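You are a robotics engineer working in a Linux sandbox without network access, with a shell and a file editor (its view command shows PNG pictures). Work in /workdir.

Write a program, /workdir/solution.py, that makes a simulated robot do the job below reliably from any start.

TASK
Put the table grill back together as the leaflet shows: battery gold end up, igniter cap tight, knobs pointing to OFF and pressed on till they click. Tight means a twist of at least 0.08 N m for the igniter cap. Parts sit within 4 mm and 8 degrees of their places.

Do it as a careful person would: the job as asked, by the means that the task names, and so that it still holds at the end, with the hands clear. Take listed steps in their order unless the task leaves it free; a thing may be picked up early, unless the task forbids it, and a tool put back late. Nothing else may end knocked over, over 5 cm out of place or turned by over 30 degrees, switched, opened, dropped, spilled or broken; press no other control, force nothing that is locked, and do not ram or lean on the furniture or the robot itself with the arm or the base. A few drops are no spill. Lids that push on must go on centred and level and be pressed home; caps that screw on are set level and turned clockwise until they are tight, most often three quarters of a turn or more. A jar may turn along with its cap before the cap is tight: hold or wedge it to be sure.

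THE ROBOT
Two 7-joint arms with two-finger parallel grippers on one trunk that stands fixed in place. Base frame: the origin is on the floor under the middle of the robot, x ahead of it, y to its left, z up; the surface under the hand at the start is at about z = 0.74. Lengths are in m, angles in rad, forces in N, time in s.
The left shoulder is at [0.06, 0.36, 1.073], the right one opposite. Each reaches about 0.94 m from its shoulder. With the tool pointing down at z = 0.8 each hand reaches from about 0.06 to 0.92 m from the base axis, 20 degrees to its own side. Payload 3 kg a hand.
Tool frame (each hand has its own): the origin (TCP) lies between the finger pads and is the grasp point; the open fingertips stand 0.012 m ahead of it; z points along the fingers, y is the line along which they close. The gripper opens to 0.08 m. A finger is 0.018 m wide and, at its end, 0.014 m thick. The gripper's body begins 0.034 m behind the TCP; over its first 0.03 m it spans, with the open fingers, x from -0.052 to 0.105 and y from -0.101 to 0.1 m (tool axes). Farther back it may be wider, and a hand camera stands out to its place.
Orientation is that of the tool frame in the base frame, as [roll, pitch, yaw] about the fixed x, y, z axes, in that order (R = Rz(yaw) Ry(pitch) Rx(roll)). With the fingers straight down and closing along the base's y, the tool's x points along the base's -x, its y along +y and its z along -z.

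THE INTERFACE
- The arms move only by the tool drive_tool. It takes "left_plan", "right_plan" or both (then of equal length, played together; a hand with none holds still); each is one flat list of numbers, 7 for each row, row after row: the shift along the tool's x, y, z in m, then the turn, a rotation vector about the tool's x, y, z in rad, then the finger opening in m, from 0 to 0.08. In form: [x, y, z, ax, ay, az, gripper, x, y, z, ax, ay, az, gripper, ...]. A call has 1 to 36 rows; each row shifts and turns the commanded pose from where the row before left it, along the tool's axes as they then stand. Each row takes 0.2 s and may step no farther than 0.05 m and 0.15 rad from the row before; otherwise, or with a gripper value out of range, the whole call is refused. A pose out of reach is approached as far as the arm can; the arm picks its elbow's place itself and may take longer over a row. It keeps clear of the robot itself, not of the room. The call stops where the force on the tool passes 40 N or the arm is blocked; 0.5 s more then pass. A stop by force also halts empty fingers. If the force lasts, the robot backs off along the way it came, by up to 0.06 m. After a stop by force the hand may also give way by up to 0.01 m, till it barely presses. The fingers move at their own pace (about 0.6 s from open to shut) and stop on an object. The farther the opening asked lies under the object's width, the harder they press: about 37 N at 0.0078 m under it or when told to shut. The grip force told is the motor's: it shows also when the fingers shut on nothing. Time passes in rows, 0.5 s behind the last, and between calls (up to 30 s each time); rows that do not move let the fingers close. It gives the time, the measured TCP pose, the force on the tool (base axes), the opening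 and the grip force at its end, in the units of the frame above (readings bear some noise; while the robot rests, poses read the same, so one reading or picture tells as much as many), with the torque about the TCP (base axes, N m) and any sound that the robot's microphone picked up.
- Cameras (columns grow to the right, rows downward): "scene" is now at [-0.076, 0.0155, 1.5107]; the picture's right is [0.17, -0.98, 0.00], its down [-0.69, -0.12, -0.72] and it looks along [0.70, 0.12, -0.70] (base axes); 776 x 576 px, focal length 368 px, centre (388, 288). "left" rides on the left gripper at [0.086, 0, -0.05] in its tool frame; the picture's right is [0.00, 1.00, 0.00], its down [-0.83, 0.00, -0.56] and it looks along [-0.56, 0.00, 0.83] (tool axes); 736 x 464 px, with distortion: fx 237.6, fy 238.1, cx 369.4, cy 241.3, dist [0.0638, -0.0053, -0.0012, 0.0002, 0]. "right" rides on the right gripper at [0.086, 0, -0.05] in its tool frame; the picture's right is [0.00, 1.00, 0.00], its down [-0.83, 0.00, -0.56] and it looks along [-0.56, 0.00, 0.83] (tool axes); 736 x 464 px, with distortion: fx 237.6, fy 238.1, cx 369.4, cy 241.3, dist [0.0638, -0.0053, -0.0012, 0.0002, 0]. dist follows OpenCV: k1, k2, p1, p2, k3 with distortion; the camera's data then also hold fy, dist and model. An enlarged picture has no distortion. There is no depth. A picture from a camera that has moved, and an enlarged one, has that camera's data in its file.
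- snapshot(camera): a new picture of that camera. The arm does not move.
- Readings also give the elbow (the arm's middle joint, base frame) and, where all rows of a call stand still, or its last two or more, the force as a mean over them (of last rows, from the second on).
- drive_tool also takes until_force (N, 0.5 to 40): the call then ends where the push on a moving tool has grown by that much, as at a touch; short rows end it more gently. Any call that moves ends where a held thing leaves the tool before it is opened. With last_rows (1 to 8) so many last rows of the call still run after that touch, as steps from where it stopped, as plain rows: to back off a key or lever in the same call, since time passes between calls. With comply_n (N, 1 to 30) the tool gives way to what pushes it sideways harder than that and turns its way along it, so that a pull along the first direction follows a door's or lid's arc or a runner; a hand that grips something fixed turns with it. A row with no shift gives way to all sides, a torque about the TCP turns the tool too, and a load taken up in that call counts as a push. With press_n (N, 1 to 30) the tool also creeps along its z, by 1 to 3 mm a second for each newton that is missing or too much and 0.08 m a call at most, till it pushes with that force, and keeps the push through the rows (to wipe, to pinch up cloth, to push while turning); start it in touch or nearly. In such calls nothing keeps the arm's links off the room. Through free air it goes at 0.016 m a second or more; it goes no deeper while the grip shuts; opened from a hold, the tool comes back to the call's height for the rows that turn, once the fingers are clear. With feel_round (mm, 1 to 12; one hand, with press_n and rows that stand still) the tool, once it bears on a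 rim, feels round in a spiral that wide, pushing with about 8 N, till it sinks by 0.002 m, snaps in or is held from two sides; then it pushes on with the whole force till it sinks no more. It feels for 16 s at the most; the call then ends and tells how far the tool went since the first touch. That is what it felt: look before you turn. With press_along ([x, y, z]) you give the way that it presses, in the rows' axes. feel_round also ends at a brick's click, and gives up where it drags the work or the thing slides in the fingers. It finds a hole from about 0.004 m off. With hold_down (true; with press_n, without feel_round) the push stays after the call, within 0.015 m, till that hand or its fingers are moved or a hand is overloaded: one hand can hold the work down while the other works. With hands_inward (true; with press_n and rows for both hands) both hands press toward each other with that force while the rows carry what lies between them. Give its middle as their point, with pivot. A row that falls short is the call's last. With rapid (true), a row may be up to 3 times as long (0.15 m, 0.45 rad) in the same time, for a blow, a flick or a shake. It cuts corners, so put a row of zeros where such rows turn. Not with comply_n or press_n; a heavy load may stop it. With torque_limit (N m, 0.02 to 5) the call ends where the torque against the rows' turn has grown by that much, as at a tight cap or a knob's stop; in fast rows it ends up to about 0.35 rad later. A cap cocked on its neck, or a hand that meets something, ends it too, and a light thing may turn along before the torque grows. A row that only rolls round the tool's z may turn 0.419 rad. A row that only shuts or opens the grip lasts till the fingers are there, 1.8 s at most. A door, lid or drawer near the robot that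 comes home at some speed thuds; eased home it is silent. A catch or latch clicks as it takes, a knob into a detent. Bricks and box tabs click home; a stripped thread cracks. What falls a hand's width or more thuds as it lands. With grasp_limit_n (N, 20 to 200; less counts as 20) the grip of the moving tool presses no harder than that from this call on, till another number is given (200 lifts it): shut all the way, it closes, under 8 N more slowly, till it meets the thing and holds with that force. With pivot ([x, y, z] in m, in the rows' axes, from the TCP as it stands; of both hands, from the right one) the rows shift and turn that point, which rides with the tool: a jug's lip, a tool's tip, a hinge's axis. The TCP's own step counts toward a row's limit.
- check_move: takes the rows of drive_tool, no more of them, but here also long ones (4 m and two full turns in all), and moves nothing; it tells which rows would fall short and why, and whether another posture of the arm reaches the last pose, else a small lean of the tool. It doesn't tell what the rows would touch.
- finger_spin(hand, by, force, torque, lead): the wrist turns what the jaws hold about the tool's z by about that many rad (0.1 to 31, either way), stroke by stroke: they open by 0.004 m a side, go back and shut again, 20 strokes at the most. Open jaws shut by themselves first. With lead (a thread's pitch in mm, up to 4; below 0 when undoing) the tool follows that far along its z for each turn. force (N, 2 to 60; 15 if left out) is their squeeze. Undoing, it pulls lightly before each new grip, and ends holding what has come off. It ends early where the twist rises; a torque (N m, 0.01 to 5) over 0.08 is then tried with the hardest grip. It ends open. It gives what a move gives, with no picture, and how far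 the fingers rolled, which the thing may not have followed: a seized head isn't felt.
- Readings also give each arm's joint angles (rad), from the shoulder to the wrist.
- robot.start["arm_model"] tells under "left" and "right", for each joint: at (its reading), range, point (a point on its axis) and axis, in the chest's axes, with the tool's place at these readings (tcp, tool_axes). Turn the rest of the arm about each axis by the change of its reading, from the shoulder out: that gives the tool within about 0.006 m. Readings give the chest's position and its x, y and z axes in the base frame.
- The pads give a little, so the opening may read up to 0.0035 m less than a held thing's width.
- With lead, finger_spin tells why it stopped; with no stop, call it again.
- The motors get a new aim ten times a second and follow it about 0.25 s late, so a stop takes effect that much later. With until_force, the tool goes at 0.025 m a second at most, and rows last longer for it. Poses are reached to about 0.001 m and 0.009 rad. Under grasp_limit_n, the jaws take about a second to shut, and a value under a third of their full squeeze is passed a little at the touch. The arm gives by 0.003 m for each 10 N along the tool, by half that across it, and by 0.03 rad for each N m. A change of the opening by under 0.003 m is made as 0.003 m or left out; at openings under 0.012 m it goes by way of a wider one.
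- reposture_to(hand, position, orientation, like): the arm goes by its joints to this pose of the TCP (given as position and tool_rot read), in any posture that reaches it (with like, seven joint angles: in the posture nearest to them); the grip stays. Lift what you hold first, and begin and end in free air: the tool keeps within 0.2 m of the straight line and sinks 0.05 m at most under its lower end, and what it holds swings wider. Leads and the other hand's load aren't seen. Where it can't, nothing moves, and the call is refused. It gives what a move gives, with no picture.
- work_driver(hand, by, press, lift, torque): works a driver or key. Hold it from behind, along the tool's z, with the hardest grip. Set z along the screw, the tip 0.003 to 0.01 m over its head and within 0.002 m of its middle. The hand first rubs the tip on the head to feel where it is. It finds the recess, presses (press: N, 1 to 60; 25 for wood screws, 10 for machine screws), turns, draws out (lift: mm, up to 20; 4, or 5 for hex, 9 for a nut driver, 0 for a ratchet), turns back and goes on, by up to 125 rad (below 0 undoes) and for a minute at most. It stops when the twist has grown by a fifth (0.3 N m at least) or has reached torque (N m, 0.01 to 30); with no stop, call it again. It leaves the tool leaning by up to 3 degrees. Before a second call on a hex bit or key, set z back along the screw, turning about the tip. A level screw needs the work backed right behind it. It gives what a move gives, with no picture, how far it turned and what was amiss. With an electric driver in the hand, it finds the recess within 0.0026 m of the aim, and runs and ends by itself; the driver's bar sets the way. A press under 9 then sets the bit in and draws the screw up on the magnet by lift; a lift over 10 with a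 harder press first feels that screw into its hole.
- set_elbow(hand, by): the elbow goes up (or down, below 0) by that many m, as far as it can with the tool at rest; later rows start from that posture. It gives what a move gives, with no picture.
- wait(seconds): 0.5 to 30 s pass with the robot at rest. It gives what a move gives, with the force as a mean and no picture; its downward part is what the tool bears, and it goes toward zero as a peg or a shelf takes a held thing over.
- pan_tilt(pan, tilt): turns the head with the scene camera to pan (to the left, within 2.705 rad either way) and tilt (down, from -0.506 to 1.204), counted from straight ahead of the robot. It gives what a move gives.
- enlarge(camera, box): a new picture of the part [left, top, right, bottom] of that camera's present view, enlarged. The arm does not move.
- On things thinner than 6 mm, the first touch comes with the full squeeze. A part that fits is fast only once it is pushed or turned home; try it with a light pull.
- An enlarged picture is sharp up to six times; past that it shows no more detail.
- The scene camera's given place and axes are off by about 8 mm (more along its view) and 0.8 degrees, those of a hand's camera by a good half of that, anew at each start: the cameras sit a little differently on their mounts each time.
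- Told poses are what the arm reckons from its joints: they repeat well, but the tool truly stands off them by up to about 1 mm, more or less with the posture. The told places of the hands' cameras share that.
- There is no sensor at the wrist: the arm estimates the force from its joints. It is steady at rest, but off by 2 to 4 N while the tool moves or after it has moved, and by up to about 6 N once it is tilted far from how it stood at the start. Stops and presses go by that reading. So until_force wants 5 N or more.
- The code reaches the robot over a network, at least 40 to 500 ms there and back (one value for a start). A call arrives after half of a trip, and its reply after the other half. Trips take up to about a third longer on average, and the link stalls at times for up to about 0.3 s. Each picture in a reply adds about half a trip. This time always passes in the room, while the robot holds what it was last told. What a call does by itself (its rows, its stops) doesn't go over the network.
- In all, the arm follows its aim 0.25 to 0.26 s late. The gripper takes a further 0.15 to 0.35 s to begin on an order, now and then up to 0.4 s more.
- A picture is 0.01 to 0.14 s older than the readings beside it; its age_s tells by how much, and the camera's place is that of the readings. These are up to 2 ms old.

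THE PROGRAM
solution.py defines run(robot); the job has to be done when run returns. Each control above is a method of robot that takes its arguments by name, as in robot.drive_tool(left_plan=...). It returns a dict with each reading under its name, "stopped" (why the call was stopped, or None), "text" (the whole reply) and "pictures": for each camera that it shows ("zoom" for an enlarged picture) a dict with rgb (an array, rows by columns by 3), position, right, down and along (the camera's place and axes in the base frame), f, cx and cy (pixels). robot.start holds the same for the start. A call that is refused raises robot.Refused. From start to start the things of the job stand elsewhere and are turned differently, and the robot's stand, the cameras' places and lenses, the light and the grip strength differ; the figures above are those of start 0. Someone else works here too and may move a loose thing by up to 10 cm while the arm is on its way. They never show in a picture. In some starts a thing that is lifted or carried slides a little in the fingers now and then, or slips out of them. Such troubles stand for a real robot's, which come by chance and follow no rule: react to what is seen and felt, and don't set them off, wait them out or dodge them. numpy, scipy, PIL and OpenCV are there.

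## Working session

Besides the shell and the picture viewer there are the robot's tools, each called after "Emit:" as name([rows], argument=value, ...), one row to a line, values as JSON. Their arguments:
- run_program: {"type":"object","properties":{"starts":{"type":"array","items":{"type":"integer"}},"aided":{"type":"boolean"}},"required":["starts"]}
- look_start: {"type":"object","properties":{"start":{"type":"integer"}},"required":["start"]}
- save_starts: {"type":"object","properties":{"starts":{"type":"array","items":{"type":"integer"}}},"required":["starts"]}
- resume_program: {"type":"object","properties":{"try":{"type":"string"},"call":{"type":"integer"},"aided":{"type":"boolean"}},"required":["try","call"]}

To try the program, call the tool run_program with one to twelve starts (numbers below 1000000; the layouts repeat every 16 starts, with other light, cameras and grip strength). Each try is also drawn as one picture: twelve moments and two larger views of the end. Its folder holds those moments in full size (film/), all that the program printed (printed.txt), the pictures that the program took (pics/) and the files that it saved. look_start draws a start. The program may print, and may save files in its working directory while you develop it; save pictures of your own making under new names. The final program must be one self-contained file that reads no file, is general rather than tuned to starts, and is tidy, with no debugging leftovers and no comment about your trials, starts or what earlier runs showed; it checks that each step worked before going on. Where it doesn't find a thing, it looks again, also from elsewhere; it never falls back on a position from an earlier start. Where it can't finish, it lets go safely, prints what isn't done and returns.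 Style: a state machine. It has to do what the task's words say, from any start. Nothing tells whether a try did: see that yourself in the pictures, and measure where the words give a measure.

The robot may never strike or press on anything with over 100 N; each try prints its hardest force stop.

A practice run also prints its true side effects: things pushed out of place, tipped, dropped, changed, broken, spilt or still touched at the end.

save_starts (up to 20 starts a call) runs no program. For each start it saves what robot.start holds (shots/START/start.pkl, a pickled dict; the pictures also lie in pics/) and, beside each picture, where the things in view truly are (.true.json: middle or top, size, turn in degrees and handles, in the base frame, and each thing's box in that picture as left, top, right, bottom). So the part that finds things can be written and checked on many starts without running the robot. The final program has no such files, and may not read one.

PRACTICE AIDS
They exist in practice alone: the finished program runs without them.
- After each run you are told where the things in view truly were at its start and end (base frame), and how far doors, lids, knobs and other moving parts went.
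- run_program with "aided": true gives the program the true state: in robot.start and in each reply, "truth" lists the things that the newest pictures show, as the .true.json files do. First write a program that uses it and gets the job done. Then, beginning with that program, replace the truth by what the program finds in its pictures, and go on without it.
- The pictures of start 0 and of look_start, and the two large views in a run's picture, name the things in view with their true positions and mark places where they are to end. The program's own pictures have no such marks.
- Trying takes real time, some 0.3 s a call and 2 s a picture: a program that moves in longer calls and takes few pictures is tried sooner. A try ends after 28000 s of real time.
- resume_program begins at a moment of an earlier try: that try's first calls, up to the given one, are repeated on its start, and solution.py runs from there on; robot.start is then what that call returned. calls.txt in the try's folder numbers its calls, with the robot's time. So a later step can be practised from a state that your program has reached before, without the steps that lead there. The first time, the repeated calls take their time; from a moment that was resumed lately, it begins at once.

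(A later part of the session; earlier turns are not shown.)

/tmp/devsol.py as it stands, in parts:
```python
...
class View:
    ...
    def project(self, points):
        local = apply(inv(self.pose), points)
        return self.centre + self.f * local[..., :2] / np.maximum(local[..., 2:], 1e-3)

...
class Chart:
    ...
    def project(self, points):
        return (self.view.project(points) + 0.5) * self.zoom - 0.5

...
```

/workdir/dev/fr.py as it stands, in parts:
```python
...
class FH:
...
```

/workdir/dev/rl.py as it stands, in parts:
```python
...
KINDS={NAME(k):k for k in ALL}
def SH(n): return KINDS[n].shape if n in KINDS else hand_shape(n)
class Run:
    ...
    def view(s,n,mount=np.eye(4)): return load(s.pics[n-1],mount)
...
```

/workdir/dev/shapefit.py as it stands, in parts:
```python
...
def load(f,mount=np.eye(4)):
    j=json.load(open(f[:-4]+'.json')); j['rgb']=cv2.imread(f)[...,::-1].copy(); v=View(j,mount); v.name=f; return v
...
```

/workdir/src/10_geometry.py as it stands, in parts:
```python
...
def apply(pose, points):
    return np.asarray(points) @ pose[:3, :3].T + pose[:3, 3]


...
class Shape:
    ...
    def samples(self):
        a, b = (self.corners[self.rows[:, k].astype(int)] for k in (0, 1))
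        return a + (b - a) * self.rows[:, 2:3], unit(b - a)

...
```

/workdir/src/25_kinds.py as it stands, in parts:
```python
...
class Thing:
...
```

```bash
cd /workdir; cat src/40_planner.py
```

```text
# ---------------------------------------------------------------- reach and room

SIDES = {"left": 1, "right": -1}
UPPER_ARM, FOREARM, FOREARM_CRANK = 0.327, 0.393, 0.212
FULL_REACH = 0.712  # from the shoulder to the wrist, just short of a straight arm
STEEPEST = 0.55  # the cosine of the most that the fingers lean
HAND_EYE = (0.086, 0, -0.05)  # where the camera rides, in the tool's axes
MARGINS = (2, 4, 7, 12, 25)  # mm of room to the side
CRAMPED = np.array([2.5, 1.0, 0.4, 0.1, 0.0])  # what it costs to have no more than that
ELBOW_ROOM = 0.2  # what lies this near to a part may be in its way
OVER_GRILL = TABLE_Z + 0.105  # clear of it, wherever someone may have pushed it
FARTHEST = 0.885  # from a shoulder to a seat, on the level
DETOUR = 3.0  # what it costs to lay a part down on the way
BEDS = {GRATE: 7 * MM, TRAY: 11 * MM}  # how high a part lies that has fallen on one of these


def shoulder(hand):
    return np.array([0.06, 0.36 * SIDES[hand], 1.073])


def wrist(hand, tools):
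    along = tools[:, :3, 2]
    line = tools[:, :3, 3] - 0.207 * along - shoulder(hand)
    return shoulder(hand) + line - 0.088 * unit(line - along * (line * along).sum(1, keepdims=True))


def stretch(hand, tools):
    return np.linalg.norm(wrist(hand, tools) - shoulder(hand), axis=1)


def headings(hand, tools):
    """Which way the arm points, and how far the hand is turned against it, within the last joint's range."""
    line = tools[:, :3, 3] - shoulder(hand)
    bearing = np.arctan2(line[:, 1], line[:, 0]) - SIDES[hand] * math.pi / 4
    return bearing, wrap(np.arctan2(-tools[:, 0, 1], tools[:, 1, 1]) - bearing)


def wrist_bend(hand, tools):
    """The sine of the angle by which the fingers point below the line of the forearm, with the elbow up."""
    line, length, along = wrist(hand, tools) - shoulder(hand), stretch(hand, tools), tools[:, :3, 2]
    fold = np.arccos(np.minimum((length ** 2 + FOREARM ** 2 - UPPER_ARM ** 2) / (2 * FOREARM * length), 1))
    slope = np.arcsin(line[:, 2] / length) - fold - FOREARM_CRANK
    return (along * unit(line * [1, 1, 0])).sum(1) * np.sin(slope) - along[:, 2] * np.cos(slope)


def reach_cost(hand, tools):
    """How awkward each pose, and the way straight up from it, is for the arm; infinite where it cannot get."""
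    length = np.maximum(stretch(hand, tools), stretch(hand, frame([0, 0, 0.07]) @ tools))
    turn, bend = np.abs(headings(hand, tools)[1]), wrist_bend(hand, tools)
    cost = (np.maximum(length - 0.67, 0) / 0.04) ** 2 + 0.05 * turn + 3 * np.maximum(turn - 2.4, 0)
    cost += 6 * np.maximum(0.1 - bend, 0)
    return np.where((length < FULL_REACH) & (turn < 2.74) & (bend > -0.33), cost, np.inf)


class Relief:
    """How high things stand at each millimetre of the table, widened by each of the MARGINS."""

    def __init__(self, things):
        corners, border = np.vstack([corners_of(thing) for thing in things])[:, :2], MARGINS[-1] + 5
        self.corner = (np.floor(corners.min(0) / MM) - border) * MM
        self.size = ((corners.max(0) - self.corner) / MM).astype(int) + border
        heights = np.full(self.size.prod(), TABLE_Z, np.float32)
        for thing in things:
            points, normals, _ = thing.kind.shape.surface(2 * MM)
            points = apply(thing.pose, points[normals @ thing.pose[2, :3] > 0.02])
            np.maximum.at(heights, self.cells(points), np.float32(points[:, 2]))
        layers = [heights.reshape(self.size)]
        for more in np.diff((0,) + MARGINS):
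            layers.append(cv2.dilate(layers[-1], np.uint8(np.hypot(*np.ogrid[-more:more + 1, -more:more + 1])
                                                          < more + 0.3)))
        self.heights = cv2.merge(layers[1:]).reshape(-1, len(MARGINS))

    def cells(self, points):
        x, y = (np.clip((points[..., k] - self.corner[k]) / MM, 0, self.size[k] - 1).astype(int) for k in (0, 1))
        return x * self.size[1] + y

    def overlap(self, points):
        """How far each set of points would have to rise to be clear, for each margin."""
        return (self.heights[self.cells(points)] - np.float32(points[..., 2:])).max(-2)

    def rise(self, hull, poses):
        """The same for a body at poses that differ only by shifts and by turns about the vertical."""
        points = hull[0][hull[1] @ poses[0, 2, :3] < -0.02]
        return np.vstack([self.overlap(points @ batch[:, :3, :3].transpose(0, 2, 1) + batch[:, None, :3, 3])
                          for batch in batches(poses, 100)])

    def hand_rise(self, hand, tools, opening):
        under = np.vstack([circle(radius, -75, count=24) for radius in (20, 45, 70, 95, 120)]) * MM
        return np.maximum(self.rise(hand_hull(round(opening / MM)), tools),
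                          self.overlap(wrist(hand, tools)[:, None] + under)[:, 3:4])


def route(hand, start, end, opening, relief, load=None):
    """Poses that lead up, across and down, clear of everything. load is a held shape and its pose in the tool."""
    def numbers(pose):
        _, roll, lean = Rotation.from_matrix(pose[:3, :3] @ FINGERS_DOWN).as_euler("ZXY")
        return np.r_[pose[:3, 3], sum(headings(hand, pose[None]))[0], roll, -lean]

    a, b = numbers(start), numbers(end)
    count = 2 + int(max(np.linalg.norm((b - a)[:3]) / 0.04, np.abs(b - a)[3:].sum() / 0.14))
    for _ in range(3):
        rows = np.linspace(a, b, count)
        if abs(b[3] - a[3]) > 1 and np.abs(rows[:, 5]).max() > 0.6:  # swinging round at a lean would flip the wrist
            rows[:, 5] *= 1 - np.sin(np.linspace(0, math.pi, count))
        tools = np.array([tool_pose(row[:3], *row[3:]) for row in rows])
        inward = unit((shoulder(hand) - wrist(hand, tools)) * [1, 1, 0])
        tools[:, :3, 3] += inward * np.maximum(stretch(hand, tools) - FULL_REACH, 0)[:, None]
        cruise = OVER_GRILL + 0.02
        for tool in tools[:, None]:
            rise = relief.hand_rise(hand, tool, opening)[0, -1]
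            if load:
                rise = max(rise, relief.rise(load[0].surface(6 * MM), tool @ load[1])[0, -1])
            cruise = max(cruise, tool[0, 2, 3] + rise + 0.018)
        if cruise < min(a[2], b[2]) + 2 * MM:
            break
        a[2], b[2] = max(a[2], cruise), max(b[2], cruise)
    return [tools[0], *tools, tools[-1], end]


def vantage(relief, point, eyes, favourite):
    """A hand and its pose for a steep look at a point, from another side than the eyes have seen it; or None."""
    height, options = max(point[2] + 0.1, TABLE_Z + 0.17), []
    for heading, lean, slant, more in itertools.product(np.arange(24) * 15 * DEG, (0, 0.2, 0.4), (0.2, 0.4), (0, 0.05)):
        tool = tool_pose([0, 0, height + more], heading, lean=lean)
        eye, ahead = apply(tool, HAND_EYE), np.array([math.cos(heading), math.sin(heading), 0])
        tool = shifted(tool, *(point - eye - ahead * (eye - point)[2] * math.tan(lean + slant))[:2])
        cost = 2 * lean + slant + 20 * more + sum(3 * max(unit((point - old)[:2]) @ ahead[:2], 0) for old in eyes)
        options += [(cost + reach_cost(hand, tool[None])[0] + (hand != favourite), hand, tool) for hand in SIDES]
    for cost, hand, tool in sorted(options, key=lambda option: option[0]):
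        if np.isfinite(cost) and relief.hand_rise(hand, tool[None], 0.04)[0, -1] < -0.02:
            return hand, tool
    return None


# ---------------------------------------------------------------- choosing hands and grips

@dataclass
class Stand:
    """A way for a hand to hold a part that lies at a pose, raised as far as the hand needs."""
    cost: float
    pose: np.ndarray
    rise: float = 0.0
    seat: Seat = None  # if the part is fitted there
    raked: Thing = None  # if the part is a grate that draws this thing along from there,
    pull: np.ndarray = None  # by so much
    turned: Thing = None  # what a tumbled part becomes when it is let go there


@dataclass
class Move:
    thing: Thing
    hand: str
    grip: Grip
    pick: Stand
    place: Stand

    @property
    def cost(self):
        return self.grip.cost + self.pick.cost + self.place.cost


def without(things, *left_out):
    return [thing for thing in things if thing not in left_out]


def on_table(thing):
    return corners_of(thing)[:, 2].min() < TABLE_Z + 0.015


def propped(thing):
    return thing.pose[2, 3] > TABLE_Z + 5 * MM or tilt_of(thing.pose) > 0.03


def overlies(thing, things):
    """Whether a part reaches across one of some things, so that it must lie on it."""
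    points = apply(thing.pose, thing.kind.shape.surface(6 * MM)[0])
    return any(((apply(inv(other.pose), points) - other.kind.shape.middle) ** 2
                < ((other.kind.shape.high - other.kind.shape.low) / 2) ** 2)[:, :2].all(1).mean() > 0.05
               for other in without(things, thing) if other.kind.shape.high[2] < 0.035)


def bears(bed, thing):
    return BEDS.get(bed.kind, 1) < BEDS.get(thing.kind, 1) and bool(thing.kind.grips) and overlies(thing, [bed])


def movable(thing):
    return bool(thing.kind.grips) and thing.kind is not BATTERY and on_table(thing) and thing.tries < 3


def release_opening(grip):
    return max(grip.width + (4 if grip.width > 45 * MM else 6) * MM, 13 * MM)


def rate(relief, hand, grip, poses, opening, drop=0.0):
    """The cost of holding a part at each of the poses, and how far over it the hand has to stop."""
    tools = poses @ grip.pose
    cost, rise = reach_cost(hand, tools), np.zeros(len(poses))
    near = np.flatnonzero(np.isfinite(cost))
    if len(near):
        rises = np.maximum(relief.hand_rise(hand, tools[near], opening), 0)
        costs = np.where(rises <= drop, CRAMPED + rises / (12 * MM), np.inf)
        cost[near] += costs.min(1)
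        rise[near] = rises[np.arange(len(near)), costs.argmin(1)]
    return cost, rise


def easiest(relief, choice, poses):
    """For each of the poses, the least cost of taking a part from there by a choice of grips."""
    return np.min([grip.cost + rate(relief, hand, grip, poses, grip.opening)[0]
                   for hand, grip in itertools.product(SIDES, choice)], axis=0)


def stands(relief, kind, pose, choice, drop=0.0, seat=None):
    """The best Stand for each hand and grip (of a choice) that can take a part from a pose, or seat it there."""
    poses, found = np.array(kind.likes(pose)), {}
    for hand, grip in itertools.product(SIDES, choice):
        if pose[2, :3] @ grip.pose[:3, 2] < (-0.999 if seat and kind is CAP else -STEEPEST):
            cost, rise = rate(relief, hand, grip, poses, release_opening(grip) if seat else grip.opening, drop)
            best = cost.argmin()
            if np.isfinite(cost[best]):
                found[hand, grip] = Stand(cost[best], poses[best], rise[best], seat)
    return found


def spare_depth(thing):
    """By how much the fingers may stay short of their proper depth on a part that lies on or in something."""
    return min(thing.kind.drop, 6 * MM) * propped(thing)


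def cheapest(options):
    return min((stand.cost + grip.cost for (_, grip), stand in options.items()), default=np.inf)


def shortlist(options):
    """The cheapest few of each family of grips."""
    families = {}
    for hand, grip in sorted(options, key=lambda key: key[1].cost + options[key].cost):
        family = hand, *np.rint(grip.pose[:3, 1]), round(2 * grip.pose[2, 0])
        families.setdefault(family, (hand, grip))
    return list(families.values())[:6]


@functools.cache
def sole(kind, spacing):
    """Points all over the oblong that a part takes up on the table."""
    low, high = kind.shape.low / MM, kind.shape.high / MM
    return box(low[0], high[0], low[1], high[1], 1, 2).surface(spacing)


def free_poses(relief, outline, kind):
    """Poses on the table with room all round, and not too near its edge."""
    yaws = np.arange(24 // min(kind.turns, 2)) * math.pi / 12
    low, high = np.maximum(outline.min(0), [0.3, -0.8]), np.minimum(outline.max(0), [0.95, 1.0])
    places = [place for place in itertools.product(*map(np.arange, low, high, (0.015, 0.02)))
              if within(outline, place) > 0.055 + 0.5 * kind.shape.high[:2].max()]
    poses = np.tile([frame([0, 0, TABLE_Z], yaw) for yaw in yaws], (len(places), 1, 1))
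    poses[:, :2, 3] = np.repeat(places, len(yaws), axis=0)
    return poses[relief.rise(sole(kind, 20 * MM), poses)[:, 3] < 0]


def spot_cost(outline, thing, poses):
    """What it costs to take a part to each of the poses: the way there, and the risk near the table's edge."""
    margins = np.array([within(outline, pose[:3, 3]) for pose in poses]) - 0.5 * thing.kind.shape.high[:2].max()
    return 2 * np.linalg.norm((poses - thing.pose)[:, :3, 3], axis=1) + 5 * np.maximum(1 - margins / 0.18, 0) ** 2


def relay_move(relief, outline, thing, picks, places, shunned=()):
    """A move to a spot on the table from which the part can be taken as the places need. Returns it and its cost."""
    if not picks or not places:
        return None, np.inf
    kind, both = thing.kind, (picks, places)
    poses = free_poses(relief, outline, kind)
    for spot in shunned:
        poses = poses[np.linalg.norm((poses - spot)[:, :3, 3], axis=1) > 1.2 * ELBOW_ROOM]
    flips = [frame(yaw=yaw) for yaw in (0, math.pi)[:kind.turns]]
    keys = [list(itertools.product(shortlist(options), flips)) for options in both]

    def costs(how):
        return [np.array([options[hand, grip].cost + grip.cost + how(hand, grip, poses @ flip)
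                          for (hand, grip), flip in some]) for options, some in zip(both, keys)]

    rough = sum(cost.min(0) for cost in costs(lambda hand, grip, poses: reach_cost(hand, poses @ grip.pose)))
    rough += spot_cost(outline, thing, poses)
    order = np.argsort(rough)[:np.isfinite(rough).sum()]
    candidates, best = poses, (None, np.inf)
    for batch in batches(order, 200):
        if not len(batch) or rough[batch[0]] > best[1] - 0.5:
            break
        poses = candidates[batch]
        down, up = costs(lambda hand, grip, poses: rate(relief, hand, grip, poses, grip.opening)[0])
        total = down.min(0) + up.min(0) + spot_cost(outline, thing, poses)
        spot_number = total.argmin()
        if total[spot_number] < best[1]:
            key, flip = keys[0][down[:, spot_number].argmin()]
            best = Move(thing, *key, picks[key], Stand(0.0, poses[spot_number] @ flip)), total[spot_number]
    return best


def ways_out(relief, outline, thing):
    """Straight tracks along the table to where a part can be gripped, the best for each bearing, with their costs."""
    kind, lengths, found = thing.kind, np.arange(18) * 0.012, []
    easy = sorted(kind.grips, key=lambda grip: grip.cost)[:16]
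    for bearing in np.arange(36) * 10 * DEG:
        poses = np.array([shifted(thing.pose, length * math.cos(bearing), length * math.sin(bearing))
                          for length in lengths])
        clear = relief.rise(sole(kind, 5 * MM), poses) < 0
        free = [number == 0 or clear[number, min(number // 2, 2)] and within(outline, pose[:3, 3]) > 0.06
                for number, pose in enumerate(poses)]
        poses = poses[:(free + [False]).index(False)]
        after = np.min([easiest(relief, easy, poses @ flip) for flip in kind.likes(np.eye(4))], axis=0)
        costs = after[1:] + after[:-1] + 3 * lengths[1:len(poses)]
        if np.isfinite(costs).any():
            found.append((costs.min(), poses[:costs.argmin() + 2]))
    return sorted(found, key=lambda way: way[0])


def touches(relief, thing):
    """The best ways, as hands and grips, to set shut fingertips into a part, or both their pads onto its top."""
    found = []
    for hand, top in itertools.product(SIDES, thing.kind.tops):
        recessed = (top[2] + 2) * MM < thing.kind.shape.high[2]
        top, costs = apply(thing.pose, np.array(top) * MM), {}
        bearing = math.atan2(*(top - shoulder(hand))[1::-1])
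        for roll, lean, spin in itertools.product(range(-36, 37, 12), range(0, 37, 6), range(0, 360, 15)):
            tilt = math.hypot(roll, lean)
            tips = tool_pose(top + [0, 0, 11 * MM * math.sin(tilt * DEG)], bearing, roll * DEG, lean * DEG)
            tool = tips @ frame([0, 0, -TIP], spin * DEG)
            if recessed or abs(tool[2, 1]) < 0.18:
                touch = Grip(inv(thing.pose) @ tool, 0.0, 0.0, tilt / 10)
                costs[touch] = touch.cost + rate(relief, hand, touch, thing.pose[None], 0)[0][0]
        found += [(hand, touch) for touch in sorted(costs, key=costs.get)[:40] if np.isfinite(costs[touch])]
    return found


def slide_move(relief, thing, ways):
    """A slide along one of the ways, under the shut fingertips."""
    moves = []
    for (cost, track), (hand, touch) in itertools.product(ways[:8], touches(relief, thing)):
        lever, ahead = touch.pose[:3, 3] * [1, 1, 0], unit(apply(inv(track[0]), track[-1, :3, 3]))
        swerve = (1.2 * np.linalg.norm(lever) - lever @ ahead) / 0.02
        moves.append(Move(thing, hand, touch, Stand(rate(relief, hand, touch, track, 0)[0].max(), track[0]),
                          Stand(cost + swerve, track[-1])))
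    return min((move for move in moves if np.isfinite(move.cost)), key=lambda move: move.cost, default=None)


def strokes(thing, cost, track, slope):
    """Strokes along a track for a grate that slopes down to its end +x, which dips in behind the part."""
    pull, points = (track[-1] - track[0])[:3, 3], corners_of(thing) - [*thing.pose[:2, 3], TABLE_Z]
    back, height = -unit(pull), min(13 * MM, 0.55 * points[:, 2].max())
    behind = (points @ back + np.maximum((points[:, 2] - height - 3 * MM) / math.tan(slope), 7 * MM)).max() + 7 * MM
    edge = frame([*thing.pose[:2, 3] + behind * back[:2], TABLE_Z + height], math.atan2(back[1], back[0]), slope)
    return [Stand(cost + abs(aside) / 70, edge @ frame([-GRATE_SHAPE.high[0], aside * MM, 0]),
                  raked=thing, pull=pull - 0.01 * back) for aside in range(-28, 29, 7)]


def rake_stands(relief, thing, ways):
    """The best stroke for each hand and grip with which a grate can draw a part along one of the ways."""
    found, shares = {}, np.linspace(0, 1, 6)
    for slope in (20 * DEG, 27 * DEG, 34 * DEG):
        plans = [stroke for cost, track in ways for stroke in strokes(thing, cost, track, slope)]
        poses = np.array([[shifted(plan.pose, *share * plan.pull) for share in shares] for plan in plans])
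        room = np.array([np.where(relief.rise(GRATE_SHAPE.surface(6 * MM), path).max(0) < 0, CRAMPED, np.inf).min()
                         + plan.cost for plan, path in zip(plans, poses)])
        clear = np.flatnonzero(np.isfinite(room))
        for hand, grip in itertools.product(SIDES, RAKE_GRIPS if len(clear) else ()):
            flip = frame(yaw=math.pi * (grip.pose[0, 2] < 0))
            costs = rate(relief, hand, grip, poses[clear].reshape(-1, 4, 4) @ flip, grip.width)[0]
            costs = room[clear] + costs.reshape(len(clear), -1).max(1)
            if costs.min() < (found[hand, grip].cost if (hand, grip) in found else np.inf):
                plan = plans[clear[costs.argmin()]]
                found[hand, grip] = replace(plan, cost=costs.min(), pose=plan.pose @ flip)
    return found


def tipping_grips(kind):
    """The grips by which a tumbled part can be turned, on a bare table."""
    return [grip for grip in kind.grips
            if all(tool[2, 2] < -STEEPEST and apply(tool, hand_hull(round(grip.opening / MM))[0])[:, 2].min() > 0
                   for tool in (grip.pose, kind.tipping @ grip.pose))]


def turning_stands(relief, outline, thing):
    """For each hand and grip, the best spot to set a tumbled part down, turned onto its next side."""
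    kind, found = thing.kind, {}
    spots = np.random.default_rng(0).permutation(free_poses(relief, outline, kind.then))[:1000]
    onward = tipping_grips(kind.then) if kind.then.then else sorted(kind.then.grips, key=lambda grip: grip.cost)[:4]
    after = easiest(relief, onward, spots) + spot_cost(outline, thing, spots)
    for hand, grip in itertools.product(SIDES, tipping_grips(kind)):
        costs = after + rate(relief, hand, grip, spots @ kind.tipping, grip.opening)[0]
        if np.isfinite(costs).any():
            spot = spots[costs.argmin()]
            found[hand, grip] = Stand(costs.min(), spot @ kind.tipping, turned=Thing(kind.then, spot))
    return found


def make_room(things, kept, spots, outline):
    """A move that takes the part nearest to some spots (poses) away from them. The kept parts stay."""
    def nearness(other):
        return min(np.linalg.norm((other.pose - spot)[:3, 3]) for spot in spots)

    for other in sorted(filter(movable, without(things, *kept)), key=nearness):
        if nearness(other) < ELBOW_ROOM:
            relief = Relief(without(things, other))
            picks = stands(relief, other.kind, other.pose, other.kind.grips)
            if move := relay_move(relief, outline, other, picks, picks, spots)[0]:
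                return move
    return None


def bring(things, loose, outline, places):
    """A move that takes one of some loose parts, all alike, to its place, or else makes that possible."""
    @functools.lru_cache(1)
    def around(thing):
        return Relief(without(things, thing))

    if not loose or not places:
        return None
    kind = loose[0].kind
    choice = list(dict.fromkeys(kind.grips + [grip for _, grip in places]))
    picks = {thing: stands(around(thing), kind, thing.pose, choice, spare_depth(thing))
             or stands(around(thing), kind, thing.pose, kind.makeshifts, spare_depth(thing)) for thing in loose}
    direct = min((Move(thing, *key, pick, places[key]) for thing in loose for key, pick in picks[thing].items()
                  if key in places), key=lambda move: move.cost, default=None)
    if direct and direct.cost < cheapest(places) + DETOUR:
        return direct
    at_hand = sorted(filter(picks.get, loose), key=lambda thing: cheapest(picks[thing]))
    for thing in at_hand:
        relay, cost = relay_move(around(thing), outline, thing, picks[thing], places)
        if direct or relay:
            return direct if direct and direct.cost < cost + DETOUR / 2 else relay
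    for thing in at_hand:
        wish = relay_move(Relief(without(things, *filter(movable, things))), outline, thing, picks[thing], places)[0]
        if move := wish and make_room(things, [thing], [wish.place.pose], outline):
            return move
    for thing in sorted(filter(on_table, without(loose, *at_hand)), key=lambda thing: thing.pose[0, 3]):
        ways = ways_out(around(thing), outline, thing)
        rakes = [other for other in things if other.kind is GRATE and kind is not GRATE and on_table(other)
                 and not any(bears(other, load) for load in things)]
        if move := ways and (slide_move(around(thing), thing, ways)
                             or bring(things, rakes, outline, rake_stands(around(thing), thing, ways))):
            return move
    return None


def next_move(things, loose, outline, goals):
    """A move that brings a loose part nearer to the hardest of the seats (goals maps them to poses), or rights it."""
    kind, relief = loose[0].kind, Relief(without(things, *loose))
    options = [stands(relief, kind, goal, kind.grips, kind.drop, seat) for seat, goal in goals.items()]
    places = (turning_stands(relief, outline, *loose) if kind.then else
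              max(filter(None, options), key=cheapest, default=None))
    return places and (bring(things, loose, outline, places)
                       or make_room(things, loose, [thing.pose for thing in loose], outline))
```

```bash
cd /workdir; sed -n 262,284p src/60_job.py; cat dev/x_tumble.py dev/x_ingrill.py dev/hooks.py; cat dev/fr.py dev/rl.py; sed -n 95,236p src/10_geometry.py
```

```text
            bench.refresh(view, found)
        return self.search

    # ---- states that move a part

    def choose(self):
        bench = self.bench
        empty = [seat for seat in bench.seats if not seat.thing]
        kind = empty[0].kind if empty else None
        self.moves_left, self.bumps = self.moves_left - 1, 0
        if self.moves_left < 0 or self.patience <= 0 or time.process_time() > self.deadline:
            return self.finish
        if any(seat.kind is not kind for seat in self.unreviewed):
            return self.review
        if not empty:
            return self.finish
        if self.stale:
            return self.survey
        if bench.out_of_reach() > 0:
            return self.pull_grill
        if not bench.candidates(kind):
            raise Trouble(f"no {kind.name} is in sight")
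        for loose in bench.candidates(kind):

import random
_X = dict(rnd=None, done=[], samples=[])
def _rnd(self):
    _X["rnd"] = _X["rnd"] or random.Random(int(self.link.robot.start["left_position"][0] * 1e4 + self.link.robot.start["pictures"]["scene"]["position"][0] * 1e8)); return _X["rnd"]
def _chain(target, w, floor, w0, f0, *off):
    e = tumbled(target, (1, 0, 0), 0, 1, turning_grips(w, floor, 5, 8)); u = tumbled(e, (0, 0, 1), 0, 2, turning_grips(w0, f0, *off))
    for k in (e, u): _SH[id(k.shape)] = NAME(k) + "dev"
    return u, e, target
_CH = [_chain(_K["grease cup +y"], 21.8, 66, 35.8, 4, 15, 30), _chain(_K["grease cup -z"], 35.8, 58, 35.8, 4, 15, 30), _chain(_K["tray -z"], 49.8, 116, 49.8, 2, 25, 45)]
_cand = Bench.candidates
def _cand2(self, kind):
    dev = [t for t in self.loose() if any(t.kind in c[:2] for c in _CH)]
    return [dev] if dev else _cand(self, kind)
Bench.candidates = _cand2
def _sample(self, label, point, n, margin=0.15, **more):
    views = []; rec = dict(label=label, state=_snap(self), views=[], **more)
    for _ in range(n):
        try:
            if self.look_down_on(point, views):
                v = self.hand.look([point], margin); views.append(v); rec["views"].append((v.number, inv(v.told) @ v.pose, [(_sn(a), b) for a, b in v.blockers]))
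        except Trouble as t: note("  sample trouble", t)
    note("  SAMPLE", label, [v.number for v in views]); _X["samples"].append(rec); pickle.dump(_X["samples"], open("samples.pkl", "wb")); return rec
_choose0 = Assembly.choose
def _ct(self):
    b, rnd = self.bench, _rnd(self); empty = [s for s in b.seats if not s.thing]; kind = empty[0].kind if empty else None
    if kind in (CUP, TRAY) and kind not in _X["done"] and not self.stale and b.out_of_reach() <= 0 and b.candidates(kind):
        _X["done"].append(kind); chain = rnd.choice(_CH[:2]) if kind is CUP else rnd.choice([_CH[2], None])
        if chain:
            t = min((t for t in b.loose() if t.kind is kind), key=lambda t: t.pose[0, 3]); t.kind, t.pose = chain[0], t.pose @ inv(chain[0].rest); _X["chain"] = (t, chain); note("  CHAOS planned", NAME(chain[2]))
    if _X.get("chain"):
        t, chain = _X["chain"]
        if t not in b.things: _X["chain"] = None
        elif t.kind is chain[2]:
            _X["chain"] = None; _sample(self, NAME(t.kind), t.pose[:3, 3].copy(), 3, pose=t.pose); b.forget(t); raise Trouble("tumbled for practice")
    return _choose0(self)
_ct.__name__ = "choose"
if TUMBLE: Assembly.choose = _ct

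_drive = Hand.drive; _carry = Assembly.carry
def _d(self, rows, **o):
    job = _X.get("armed")
    if not job or not self.holds or o: return _drive(self, rows, **o)
    P = self.pose; over = []
    for i, r in enumerate(rows):
        P = P @ nudge(np.array(r[:6]))
        if np.abs(apply(inv(job.bench.grill.pose) @ P @ job.held, job.thing.kind.shape.middle)[:2]).max() < 0.12: over.append(i)
    n = max(_rnd(job).choice(over), 1); _X["armed"] = None; w = max(self.width + 0.008, 0.013); _X["path"] = (self.pose, n, len(rows))
    _drive(self, rows[:n - 1] + [r[:6] + [w] for r in rows[n - 1:n + 1]]); note("  CHAOS dropped", job.thing.kind.name, n, len(rows)); _drive(self, [[0] * 6 + [w]] * 2); _drive(self, [[0] * 7]); return False
Hand.drive = _d
def _cy(self):
    b = self.bench; n = sum(bool(s.thing) for s in b.seats); _X.setdefault("k0", _rnd(self).choice([2, 3, 4, 5, 8, 11, 12, 13, 13, 14, 15, 16]))
    if not self.move.place.seat or n < _X["k0"]: return _carry(self)
    _X["armed"] = self
    try: _carry(self)
    except Trouble: pass
    t = self.thing; t.pose = self.hand.pose @ self.held; self.held = None; b.things = without(b.things, t)
    rec = _sample(self, "in " + NAME(t.kind), apply(b.grill.pose, [0, 0, 0.08]), 3, pose=t.pose, path=_X["path"], real=[i for i, x in enumerate(b.things) if x not in _X.setdefault("fake", [])])
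    self.park(*self.hands.values()); v = self.scene.look(corners_of(b.grill), 0.04); rec["scene"] = v.number; pickle.dump(_X["samples"], open("samples.pkl", "wb"))
    t.pose = self.move.place.pose; b.things.append(t); self.seat.thing = t; _X["fake"].append(t); self.unreviewed = []
    return self.finish if len(_X["fake"]) >= 3 else self.choose
_cy.__name__ = "carry"; Assembly.carry = _cy
PATIENCE = 32


# ---- DEV hooks
import pickle, time, os, traceback, copy
np.set_printoptions(precision=1, suppress=True, linewidth=220)
_L = open("log.txt", "w"); _FITS = []; _CALLS = []; _TRUTH = {}; _STATES = []; _N = dict(pic=0, call=0)
def note(*a): print(*a, file=_L, flush=True)
_SH = {id(k.shape): NAME(k) for k in ALL} | {id(TABLE_SHAPE): "table"}
_K = {NAME(k): k for k in ALL}
def _sn(shape): return _SH.get(id(shape)) or round(2e3 * abs(shape.solids[1].corners[:, 1]).min())
_fit = fit
def fit(views, shape, pose, spans, slack=np.zeros(6), blockers=(), pivot=None):
    p, s = _fit(views, shape, pose, spans, slack, blockers, pivot)
    if traceback.extract_stack(limit=2)[0].name != "refined":
        pv = frame(apply(pose, shape.middle)) if pivot is None else pivot
        t = twist_of(inv(pv) @ p @ inv(pose) @ pv)
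        note(f"   fit{len(_FITS)} pic{'+'.join(str(v.number) for v in views)} {_sn(shape)} s={s:.2f} mm", t[:3] * 1e3, "deg", t[3:] / DEG)
        _FITS.append(dict(pic=views[-1].number, views=[(v.number, inv(v.told) @ v.pose, [(_sn(a), b) for a, b in v.blockers]) for v in views], shape=_sn(shape), guess=pose, spans=spans, slack=slack, pivot=pivot, blockers=[(_sn(a), b) for a, b in blockers], pose=p, support=s))
    return p, s
_look = Camera.look
def _look2(self, *a, **k):
    v = _look(self, *a, **k); _N["pic"] += 1; v.number = _N["pic"]; return v
Camera.look = _look2
_call = Link.call
_T0 = time.time()
def _call2(self, control, **k):
    if time.process_time() > 1200 or _N["call"] > 1500 or time.time() - _T0 > 6000: raise RuntimeError(f"watchdog {time.process_time():.0f} {time.time() - _T0:.0f}")
    r = _call(self, control, **k); _N["call"] += 1
    if "left_position" in r: _CALLS.append((_N["call"], control, {a: b for a, b in r.items() if a not in ("pictures", "truth", "text")}))
    if control == "enlarge" and "truth" in r: _TRUTH[_N["pic"] + 1] = r["truth"]
    if control not in ("enlarge",):
        h = k.get("hand") or ("left" if "left_plan" in k else "right")
        extra = [l for l in r["text"].split("\n") if not l.startswith(("left_", "right_", "time", "chest", "head", "truth"))]
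        extra = [l for l in extra if l.strip()]
        opts = {a: b for a, b in k.items() if not a.endswith("plan") and a not in ("press_along", "position", "orientation", "like")}
        if control != "wait": note(f"  c{_N['call']} t{r['time']:.0f} {h[0]} {len(k.get(h + '_plan', [])) // 7 or control} {opts or ''} z={(r[h + '_position'][2] - .74) * 1e3:.1f} w={r[h + '_gripper_width'] * 1e3:.1f} F", np.array(r[h + "_force"]), f"e{r[h + '_elbow'][2]:.2f} j3={r[h + '_joint angles'][2]:.1f}", r["stopped"] or "", " | ".join(extra)[:400])
        elif "heard" in r["text"]: note("  wait", extra)
    return r
Link.call = _call2
_move = Hand.move
def _move2(self, *poses, **k):
    ok = _move(self, *poses, **k); e = (self.pose - poses[-1])[:3, 3] * 1e3; a = Rotation.from_matrix(self.pose[:3, :3] @ poses[-1][:3, :3].T).as_rotvec() * 1e3
    note("     err", e, a.round()); return ok
Hand.move = _move2
def _show(m):
    def d(st):
        T = st.pose @ m.grip.pose; h, r, l = Rotation.from_matrix(T[:3, :3] @ FINGERS_DOWN).as_euler("ZXY", degrees=True); return f"({T[0,3]:.3f},{T[1,3]:.3f} h{h:.0f} c{st.cost:.1f})"
    h, r, l = Rotation.from_matrix(m.grip.pose[:3, :3] @ FINGERS_DOWN).as_euler("ZXY", degrees=True)
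    return f"{NAME(m.thing.kind)} {m.hand[0]} w{m.grip.width*1e3:.0f} l{-l:.0f} r{r:.0f} x{m.grip.pose[0,3]*1e3:.0f} {d(m.pick)}->{d(m.place)} up{m.place.rise*1e3:.0f} {'' if m.place.seat else 'RAKE' if m.place.raked else 'TURN' if m.place.turned else 'RELAY'}"
def _snap(job):
    b = job.bench
    return dict(call=_N["call"], pic=_N["pic"], things=[(NAME(t.kind), t.pose) for t in b.things], seats=[b.things.index(s.thing) if s.thing else None for s in b.seats], outline=b.outline,
                mounts={c.name: c.mount for c in [job.scene] + [h.camera for h in job.hands.values()]}, openings={n: h.opening for n, h in job.hands.items()})
def _wrap(name):
    f = getattr(Assembly, name)
    @functools.wraps(f)
    def g(self):
        t0 = time.process_time(); m0 = self.move; note(f"{name.upper()} after call {_N['call']}")
        if name == "choose": _STATES.append(_snap(self))
        try: return f(self)
        except Trouble as t: note("  TROUBLE", t); raise
        finally:
            if name == "choose" and self.move is not m0: note("  MOVE", _show(self.move), f"cpu {time.process_time() - t0:.0f}")
            if name in ("check_seat", "review"): note("  HOME", LOG, "drift", self.hand.drift * 1e3); LOG.clear()
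            if name in ("survey", "search"): note("  missing", [k.name for k in self.bench.missing()], [l for l in LOG if not isinstance(l, str) and l[2] > 0.8], f"cpu {time.process_time() - t0:.0f}"); LOG.clear()
    setattr(Assembly, name, g)
for _n, _f in list(vars(Assembly).items()):
    if callable(_f) and _f.__code__.co_argcount == 1 and _n not in ("run", "bumped", "park", "chart_table") and not _n.startswith("_"): _wrap(_n)
RESUME = None
PATIENCE = AFTER = None
def run(robot):
    if RESUME:
        st = dict(robot.wait(seconds=0.5)); st["pictures"] = {c: robot.snapshot(camera=c)["pictures"][c] for c in ("scene", "left", "right")}; robot.start = st
    job = Assembly(robot)
    job.scene_log = LOG
    if PATIENCE: job.patience = PATIENCE
    if RESUME:
        s = pickle.loads(RESUME); b = job.bench; b.things = [Thing(_K[n], p) for n, p in s["things"]]; b.grill = b.things[0]; b.outline = s["outline"]; job.uncalibrated = []; _N["call"] = s["call"]
        for seat, i in zip(b.seats, s["seats"]): seat.thing = None if i is None else b.things[i]
        job.scene.mount = s["mounts"]["scene"]
        for n, h in job.hands.items(): h.camera.mount, h.opening = s["mounts"][n], s["openings"][n]
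        job.find_grill = job.choose
    try:
        job.run()
        g = job.bench.grill.pose
        job.scene.look(corners_of(job.bench.grill), 0.02); job.scene.look(apply(g, [[-0.086, 0.09, 0.07], [-0.086, -0.09, 0.07], [-0.2, 0, 0]]), 0.01)
        if AFTER: AFTER(job)
    except Exception as e: traceback.print_exc(file=_L); _L.flush(); raise SystemExit(f"crash: {e!r}")
    finally:
        _STATES.append(_snap(job)); pickle.dump(dict(truth=_TRUTH, fits=_FITS, calls=_CALLS, states=_STATES), open("dev.pkl", "wb"))
"""views of a final run, with mounts and things from a dev run of the same start"""
exec(open('/workdir/dev/rl.py').read())
class FH:
    def correct(s,v,e): v.pose=shifted(v.pose,*e)
def fview(d,n,st,opening=30):
    f=sorted(glob.glob(f'/workdir/runs/{d}/pics/*zoom.png'),key=lambda f:int(f.split('/')[-1].split('_')[0]))[n-1]
    v=load(f)
    if v.told[2,3]>1.4: return load(f,st['mounts']['scene'])
    h=HAND; v=load(f,st['mounts'][h]); v.hand=FH()
    B=np.eye(4); B[:3,:3]=Rotation.from_matrix(np.array([[0,1,0],[-.829,0,-.559],[-.559,0,.829]]).T).as_matrix(); B[:3,3]=HAND_EYE
    v.blockers=[(hand_shape(opening),v.told@inv(B))]; return v
def drawn(v,things):
    im=np.ascontiguousarray(v.rgb[...,::-1])
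    for t in things:
        for p in v.project(apply(t.pose,Trace(v,t.kind.shape,t.pose).points)): cv2.circle(im,tuple(np.int32(p+.5)),0,(0,255,255) if t.kind.then else (0,255,0),-1)
    return im
exec(open('/workdir/dev/lib.py').read())
KINDS={NAME(k):k for k in ALL}
def SH(n): return KINDS[n].shape if n in KINDS else hand_shape(n)
class Run:
    def __init__(s,name):
        s.d=glob.glob(f'/workdir/runs/{name}')[0]; s.name=s.d.split('/')[-1]; x=pickle.load(open(s.d+'/dev.pkl','rb')); s.fits=x['fits']; s.states=x['states']; s.pics=sorted(glob.glob(s.d+'/pics/*zoom.png'),key=lambda f:int(f.split('/')[-1].split('_')[0]))
    def view(s,n,mount=np.eye(4)): return load(s.pics[n-1],mount)
    def case(s,i):
        f=s.fits[i]; vs=[]
        for n,m,bl in f.get('views') or [(f['pic'],f['mount'],[])]:
            vs.append(s.view(n,m)); vs[-1].blockers=[(SH(a),b) for a,b in bl]
        return vs,SH(f['shape']),f,[(SH(a),b) for a,b in f['blockers']]
    def refit(s,i,**k):
        v,sh,f,bl=s.case(i); f={**f,**k}; return fit(v,sh,f['guess'],f['spans'],f['slack'],bl,f['pivot'])
    def draw(s,i,pose=None,crop=True):
        v,sh,f,bl=s.case(i); return overlay(v[-1],sh,f['pose'] if pose is None else pose,bl,crop=crop,gain=1.2)
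def load_state(R,i):
    s=R.states[i]; return [Thing(KINDS[k],p) for k,p in s['things']],s['outline']
def gs(g):
    h, r, l = Rotation.from_matrix(g.pose[:3, :3] @ FINGERS_DOWN).as_euler("ZXY", degrees=True); return f"h{h:.0f} l{-l:.0f} x{g.pose[0,3]*1e3:.0f} o{g.opening*1e3:.0f} c{g.cost:.1f}"
def show(m):
    if not m: return str(m)
    def d(st):
        T = st.pose @ m.grip.pose; h, r, l = Rotation.from_matrix(T[:3, :3] @ FINGERS_DOWN).as_euler("ZXY", degrees=True); return f"({T[0,3]:.3f},{T[1,3]:.3f} h{h:.0f} c{st.cost:.1f})"
    return f"{NAME(m.thing.kind)} {m.hand[0]} {gs(m.grip)} {d(m.pick)}->{d(m.place)} {'SEAT' if m.place.seat else 'RAKE' if m.place.raked else 'TURN' if m.place.turned else 'RELAY'}"
    traced says which edges pictures are matched with ("all", "top", "outline" or "none"), weight how much they count.
    """

    def __init__(self, rings, colour=STEEL, traced="all", weight=1.0):
        rings = np.array(rings, float) * MM
        self.colour, self.traced, self.weight, (self.levels, self.count) = colour, traced, weight, rings.shape[:2]
        self.corners = rings.reshape(-1, 3)
        self.middle = self.corners.mean(0)
        self.radius = np.linalg.norm(self.corners - self.middle, axis=1).max()
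        low, high = rings[:-1], rings[1:]
        sides = np.cross(np.roll(low, -1, 1) - high, np.roll(high, -1, 1) - low).reshape(-1, 3)
        ends = [np.cross(ring, np.roll(ring, -1, 0)).sum(0) for ring in rings[[0, -1]]]
        normals, anchors = unit(np.vstack([sides, ends])), np.vstack([*low, rings[0, 0], rings[-1, 0]])
        self.normals = normals * np.sign(((anchors - self.middle) * normals).sum(1))[:, None]
        self.offsets = (self.normals * anchors).sum(1)

    def edges(self):
        """Each traced edge as its two corners and its two faces."""
        n, top = self.count, self.levels - 1
        levels = {"none": [], "top": [top]}.get(self.traced, range(self.levels))
        for level, i in itertools.product(levels, range(n)):
            here = level * n + i
            yield here, level * n + (i + 1) % n, here - n if level else -2, here if level < top else -1
            if level < top:
                yield here, here + n, here, level * n + (i - 1) % n

    def surface(self, spacing):
        """Points all over the body, and the normals there."""
        rings, n = self.corners.reshape(self.levels, self.count, 3), self.count
        patches = [(rings[level, [i, (i + 1) % n]], rings[level + 1, [i, (i + 1) % n]], level * n + i)
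                   for level in range(self.levels - 1) for i in range(n)]
        patches += [(rings[level, [i, i + 1]], rings[level, [n - 1 - i, n - 2 - i]], face)
                    for level, face in ((0, -2), (-1, -1)) for i in range((n - 1) // 2)]
        points, normals = [], []
        for near, far, face in patches:
            rails = np.linspace(near, far, 1 + math.ceil(np.linalg.norm(far - near, axis=1).max() / spacing))
            width = np.linalg.norm(rails[:, 1] - rails[:, 0], axis=1).max()
            points.append(np.linspace(rails[:, 0], rails[:, 1], 1 + math.ceil(width / spacing)).reshape(-1, 3))
            normals.append(np.tile(self.normals[face], (len(points[-1]), 1)))
        points, normals = np.vstack(points), np.vstack(normals)
        kept = np.unique(np.rint(np.c_[points / (0.6 * spacing), normals]), axis=0, return_index=True)[1]
        return points[kept], normals[kept]

    def contains(self, points):
        return (points @ self.normals.T < self.offsets).all(1)

    def hides(self, points, eye):
        """Which of the points lie behind this body, seen from the eye."""
        rays, hidden = eye - points, np.zeros(len(points), bool)
        near = np.linalg.norm(np.cross(unit(rays), self.middle - points), axis=1) < self.radius
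        rate = rays[near] @ self.normals.T + 1e-15
        cross = (self.offsets - 0.08 * MM - points[near] @ self.normals.T) / rate
        enter = np.where(rate < 0, cross, 0).max(1, initial=0)
        hidden[near] = enter < np.where(rate > 0, cross, 1).min(1, initial=1)
        return hidden


def oblong(length, width, z, x=0.0, y=0.0, corner=0.0):
    """A level outline, with round corners if a radius is given."""
    points = []
    for quarter, (sx, sy) in enumerate([(1, 1), (-1, 1), (-1, -1), (1, -1)]):
        for angle in np.linspace(quarter, quarter + 1, 6 if corner else 1) * math.pi / 2:
            points.append([x + sx * (length / 2 - corner) + corner * math.cos(angle),
                           y + sy * (width / 2 - corner) + corner * math.sin(angle), z])
    return np.array(points)


def circle(radius, z, x=0.0, y=0.0, count=32):
    angles = np.arange(count) * 2 * math.pi / count
    return np.c_[x + radius * np.cos(angles), y + radius * np.sin(angles), np.full(count, z)]


def box(x0, x1, y0, y1, z0, z1, colour=STEEL, traced="all"):
    return Solid([oblong(abs(x1 - x0), abs(y1 - y0), z, (x0 + x1) / 2, (y0 + y1) / 2) for z in (z0, z1)],
                 colour, traced)


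def post(profile, colour=STEEL, traced="all", x=0.0, y=0.0, count=32):
    """An upright round body from pairs of radius and height."""
    return Solid([circle(radius, z, x, y, count) for radius, z in profile], colour, traced)


def rod(profile, y, z, count, weight):
    """A round body along x from pairs of radius and x."""
    return Solid([circle(radius, x, y, z, count)[:, [2, 0, 1]] for radius, x in profile], STEEL, "outline", weight)


class Shape:
    """A thing made of solids, with sample points along its edges."""

    def __init__(self, solids, spacing=1.5):
        self.solids, self.spacing = solids, spacing
        self.corners = np.vstack([solid.corners for solid in solids])
        rows, first = [], 0
        for number, solid in enumerate(solids):
            for a, b, face, other in solid.edges():
                n, m = solid.normals[face], solid.normals[other]
                sharp = n @ m < 0.9 and solid.traced != "outline"
                count = max(1, round(np.linalg.norm(solid.corners[a] - solid.corners[b]) / MM / spacing * solid.weight))
                rows += [[first + a, first + b, (k + 0.5) / count, sharp, number, *n, *m] for k in range(count)]
            first += len(solid.corners)
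        self.rows = np.array(rows).reshape(-1, 11)
        points, n, m = self.samples()[0], self.rows[:, 5:8], self.rows[:, 8:]
        free = np.ones(len(points), bool)
        for number, solid in enumerate(solids):
            for side in (n + m, n - m, m - n):
                free &= ~solid.contains(points + 0.15 * MM * unit(side)) | (self.rows[:, 4] == number)
        self.rows = self.rows[free]
        self.points, self.along = self.samples()
        self.low, self.high = self.corners.min(0), self.corners.max(0)
        self.middle = (self.low + self.high) / 2

    def turned_over(self, pose):
        return Shape([Solid(apply(pose, solid.corners).reshape(solid.levels, -1, 3) / MM, solid.colour,
                            "all" if solid.traced == "top" and np.ptp(solid.corners[:, 2]) > MM else solid.traced,
                            solid.weight) for solid in self.solids], self.spacing)

    def samples(self):
        a, b = (self.corners[self.rows[:, k].astype(int)] for k in (0, 1))
        return a + (b - a) * self.rows[:, 2:3], unit(b - a)

    @functools.cache
    def surface(self, spacing):
        """Points all over the thing, with their normals and colours."""
        parts = [solid.surface(spacing) for solid in self.solids]
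        colours = [np.full(len(points), solid.colour) for solid, (points, _) in zip(self.solids, parts)]
        return *map(np.vstack, zip(*parts)), np.concatenate(colours)

    def hides(self, points, eye):
        hidden = np.zeros(len(points), bool)
        for solid in self.solids:
            hidden[~hidden] = solid.hides(points[~hidden], eye)
        return hidden

    def seen_from(self, eye):
        """The numbers of the samples that show as edges from there."""
        rays = unit(eye - self.points)
        a, b = (rays * self.rows[:, 5:8]).sum(1), (rays * self.rows[:, 8:]).sum(1)
        shown = (a * b < 0) | ((self.rows[:, 3] > 0) & (np.minimum(a, b) > 0.12))
        index = np.flatnonzero(shown & (np.abs((rays * self.along).sum(1)) < 0.96))
        return index[~self.hides(self.points[index], eye)]
```

```bash
cd /workdir; cat dev/lib.py | head -60; nproc; free -g; python3 - <<'E'
import pickle,glob
import numpy as np
for d in sorted(glob.glob('runs/040_start*')):
    try: S=pickle.load(open(d+'/samples.pkl','rb'))
    except Exception as e: print(d,e); continue
    print(d[-4:],[(s['label'],[v[0] for v in s['views']]) for s in S])
E
```

```text
import os; os.environ['OMP_NUM_THREADS']='1'
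exec(open('/workdir/dev/shapefit.py').read())
for f in sorted(glob.glob('/workdir/src/*.py')): exec(compile(open(f).read(),f,'exec'))
import time
NAMES={'table grill':GRILL,'grease cup':CUP,'burner tube':BURNER,'briquette tray':TRAY,'cooking grate':GRATE,'ceramic briquette':BRIQUETTE}
def truths(T): return [Thing(NAMES[t['name']],frame(t['centre'][:2]+[.74],(t['yaw']+90)*DEG)) for t in T if t['name'] in NAMES]
2
               total        used        free      shared  buff/cache   available
Mem:               3           0           3           0           0           3
Swap:              0           0           0
5060 [('grease cup +y', [27, 28, 29])]
5061 [('grease cup +y', [23, 24, 25]), ('in grate', [128, 129, 130]), ('in grate', [135, 136, 137]), ('in battery', [140, 141, 142])]
5062 [('grease cup +y', [27, 28, 29]), ('in battery', [149, 150, 151]), ('in igniter cap', [154, 155, 156]), ('in knob', [159, 160, 161])]
5063 [('grease cup +y', [23, 24, 25]), ('in igniter cap', [211, 212, 213]), ('in knob', [216, 217, 218]), ('in knob', [221, 222, 223])]
5064 [('grease cup -z', [23, 24, 25]), ('in tray', [85, 86, 87]), ('in tray', [90, 91, 92]), ('in briquette', [95, 96, 97])]
5065 [('grease cup -z', [24, 25, 26]), ('in battery', [133, 134, 135]), ('in igniter cap', [138, 139, 140]), ('in knob', [143, 144, 145])]
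5066 [('grease cup +y', [24, 25, 26]), ('in briquette', [129, 130, 131]), ('in grate', [134, 135, 136]), ('in grate', [139, 140, 141])]
5067 [('grease cup +y', [26, 27, 28]), ('tray -z', [61, 62, 63]), ('in tray', [82, 83, 84]), ('in briquette', [87, 88, 89]), ('in briquette', [92, 93, 94])]
5068 [('grease cup +y', [23, 24, 25]), ('tray -z', [81, 82, 83]), ('in briquette', [147, 148, 149]), ('in briquette', [157, 158, 159]), ('in grate', [162, 163, 164])]
5069 [('grease cup -z', [24, 25, 26]), ('in igniter cap', [137, 138, 139]), ('in knob', [142, 143, 144]), ('in knob', [147, 148, 149])]
5070 [('grease cup +y', [27, 28, 29]), ('in briquette', [128, 129, 130]), ('in briquette', [147, 148, 149]), ('in grate', [152, 153, 154])]
5071 [('in briquette', [172, 173, 174]), ('in briquette', [179, 180, 181]), ('in grate', [184, 185, 186])]
```

```bash
cd /workdir; grep -n "^def " dev/shapefit.py; cat > dev/sm.py <<'E'
exec(open('/workdir/dev/fr.py').read())
def samples(pat='040_start*'):
    out=[]
    for d in sorted(glob.glob('/workdir/runs/'+pat)):
        if not os.path.exists(d+'/samples.pkl'): continue
        R=Run(d.split('/')[-1]); R.truth=pickle.load(open(d+'/dev.pkl','rb'))['truth']
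        for s in pickle.load(open(d+'/samples.pkl','rb')): s['R']=R; s['id']=f"{d[-4:]}:{s['views'][0][0] if s['views'] else 0}"; out.append(s)
    return out
def sview(s,k):
    n,m,bl=s['views'][k]; v=s['R'].view(n,m); v.hand=FH(); v.blockers=[(SH(a),b) for a,b in bl]; return v
def sthings(s):
    T=[Thing(KINDS.get(k) or KINDS[k[:-3]],p) for k,p in s['state']['things']]
    return [t for i,t in enumerate(T) if i in s.get('real',range(99))]
E
python3 - <<'E'
exec(open('/workdir/dev/sm.py').read())
import inspect
S=[s for s in samples() if s['label'] in('grease cup -z','tray -z')]
ims=[]
for s in S:
    for k in range(3):
        v=sview(s,k); kind=KINDS[s['label']]; c=v.project(apply(s['pose'],kind.shape.corners)); lo=np.maximum(c.min(0)-30,0).astype(int); hi=(c.max(0)+30).astype(int)
        im=v.rgb[lo[1]:hi[1],lo[0]:hi[0],::-1]; f=min(500/im.shape[1],330/im.shape[0]); im=cv2.resize(im,None,fx=f,fy=f,interpolation=cv2.INTER_CUBIC); o=np.zeros((330,500,3),np.uint8); o[:im.shape[0],:im.shape[1]]=im[:330,:500]; ims.append(o)
cv2.imwrite('pics/t.png',np.vstack([np.hstack(ims[i:i+3]) for i in range(0,len(ims),3)]))
print([s['id'] for s in S])
E
```

```text
4:def load(f,mount=np.eye(4)):
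6:def overlay(v,shape,pose,blockers=(),gain=1.3,crop=True,im=None):
15:def sheet(ims,out,cols=3,W=620,H=400,rot=True,names=None):
24:def refine(maker,params,free,obs,reaches=(2,1.5,1,.7,.5,.5),prior=3.0,viewplay=(.4e-3,1.5e-3),objplay=(5e-3,5e-3,1e-3,0,0,.1),verbose=True):
59:def D(k):
64:def toolof(p):
['5064:23', '5065:24', '5067:61', '5068:81', '5069:24']
```

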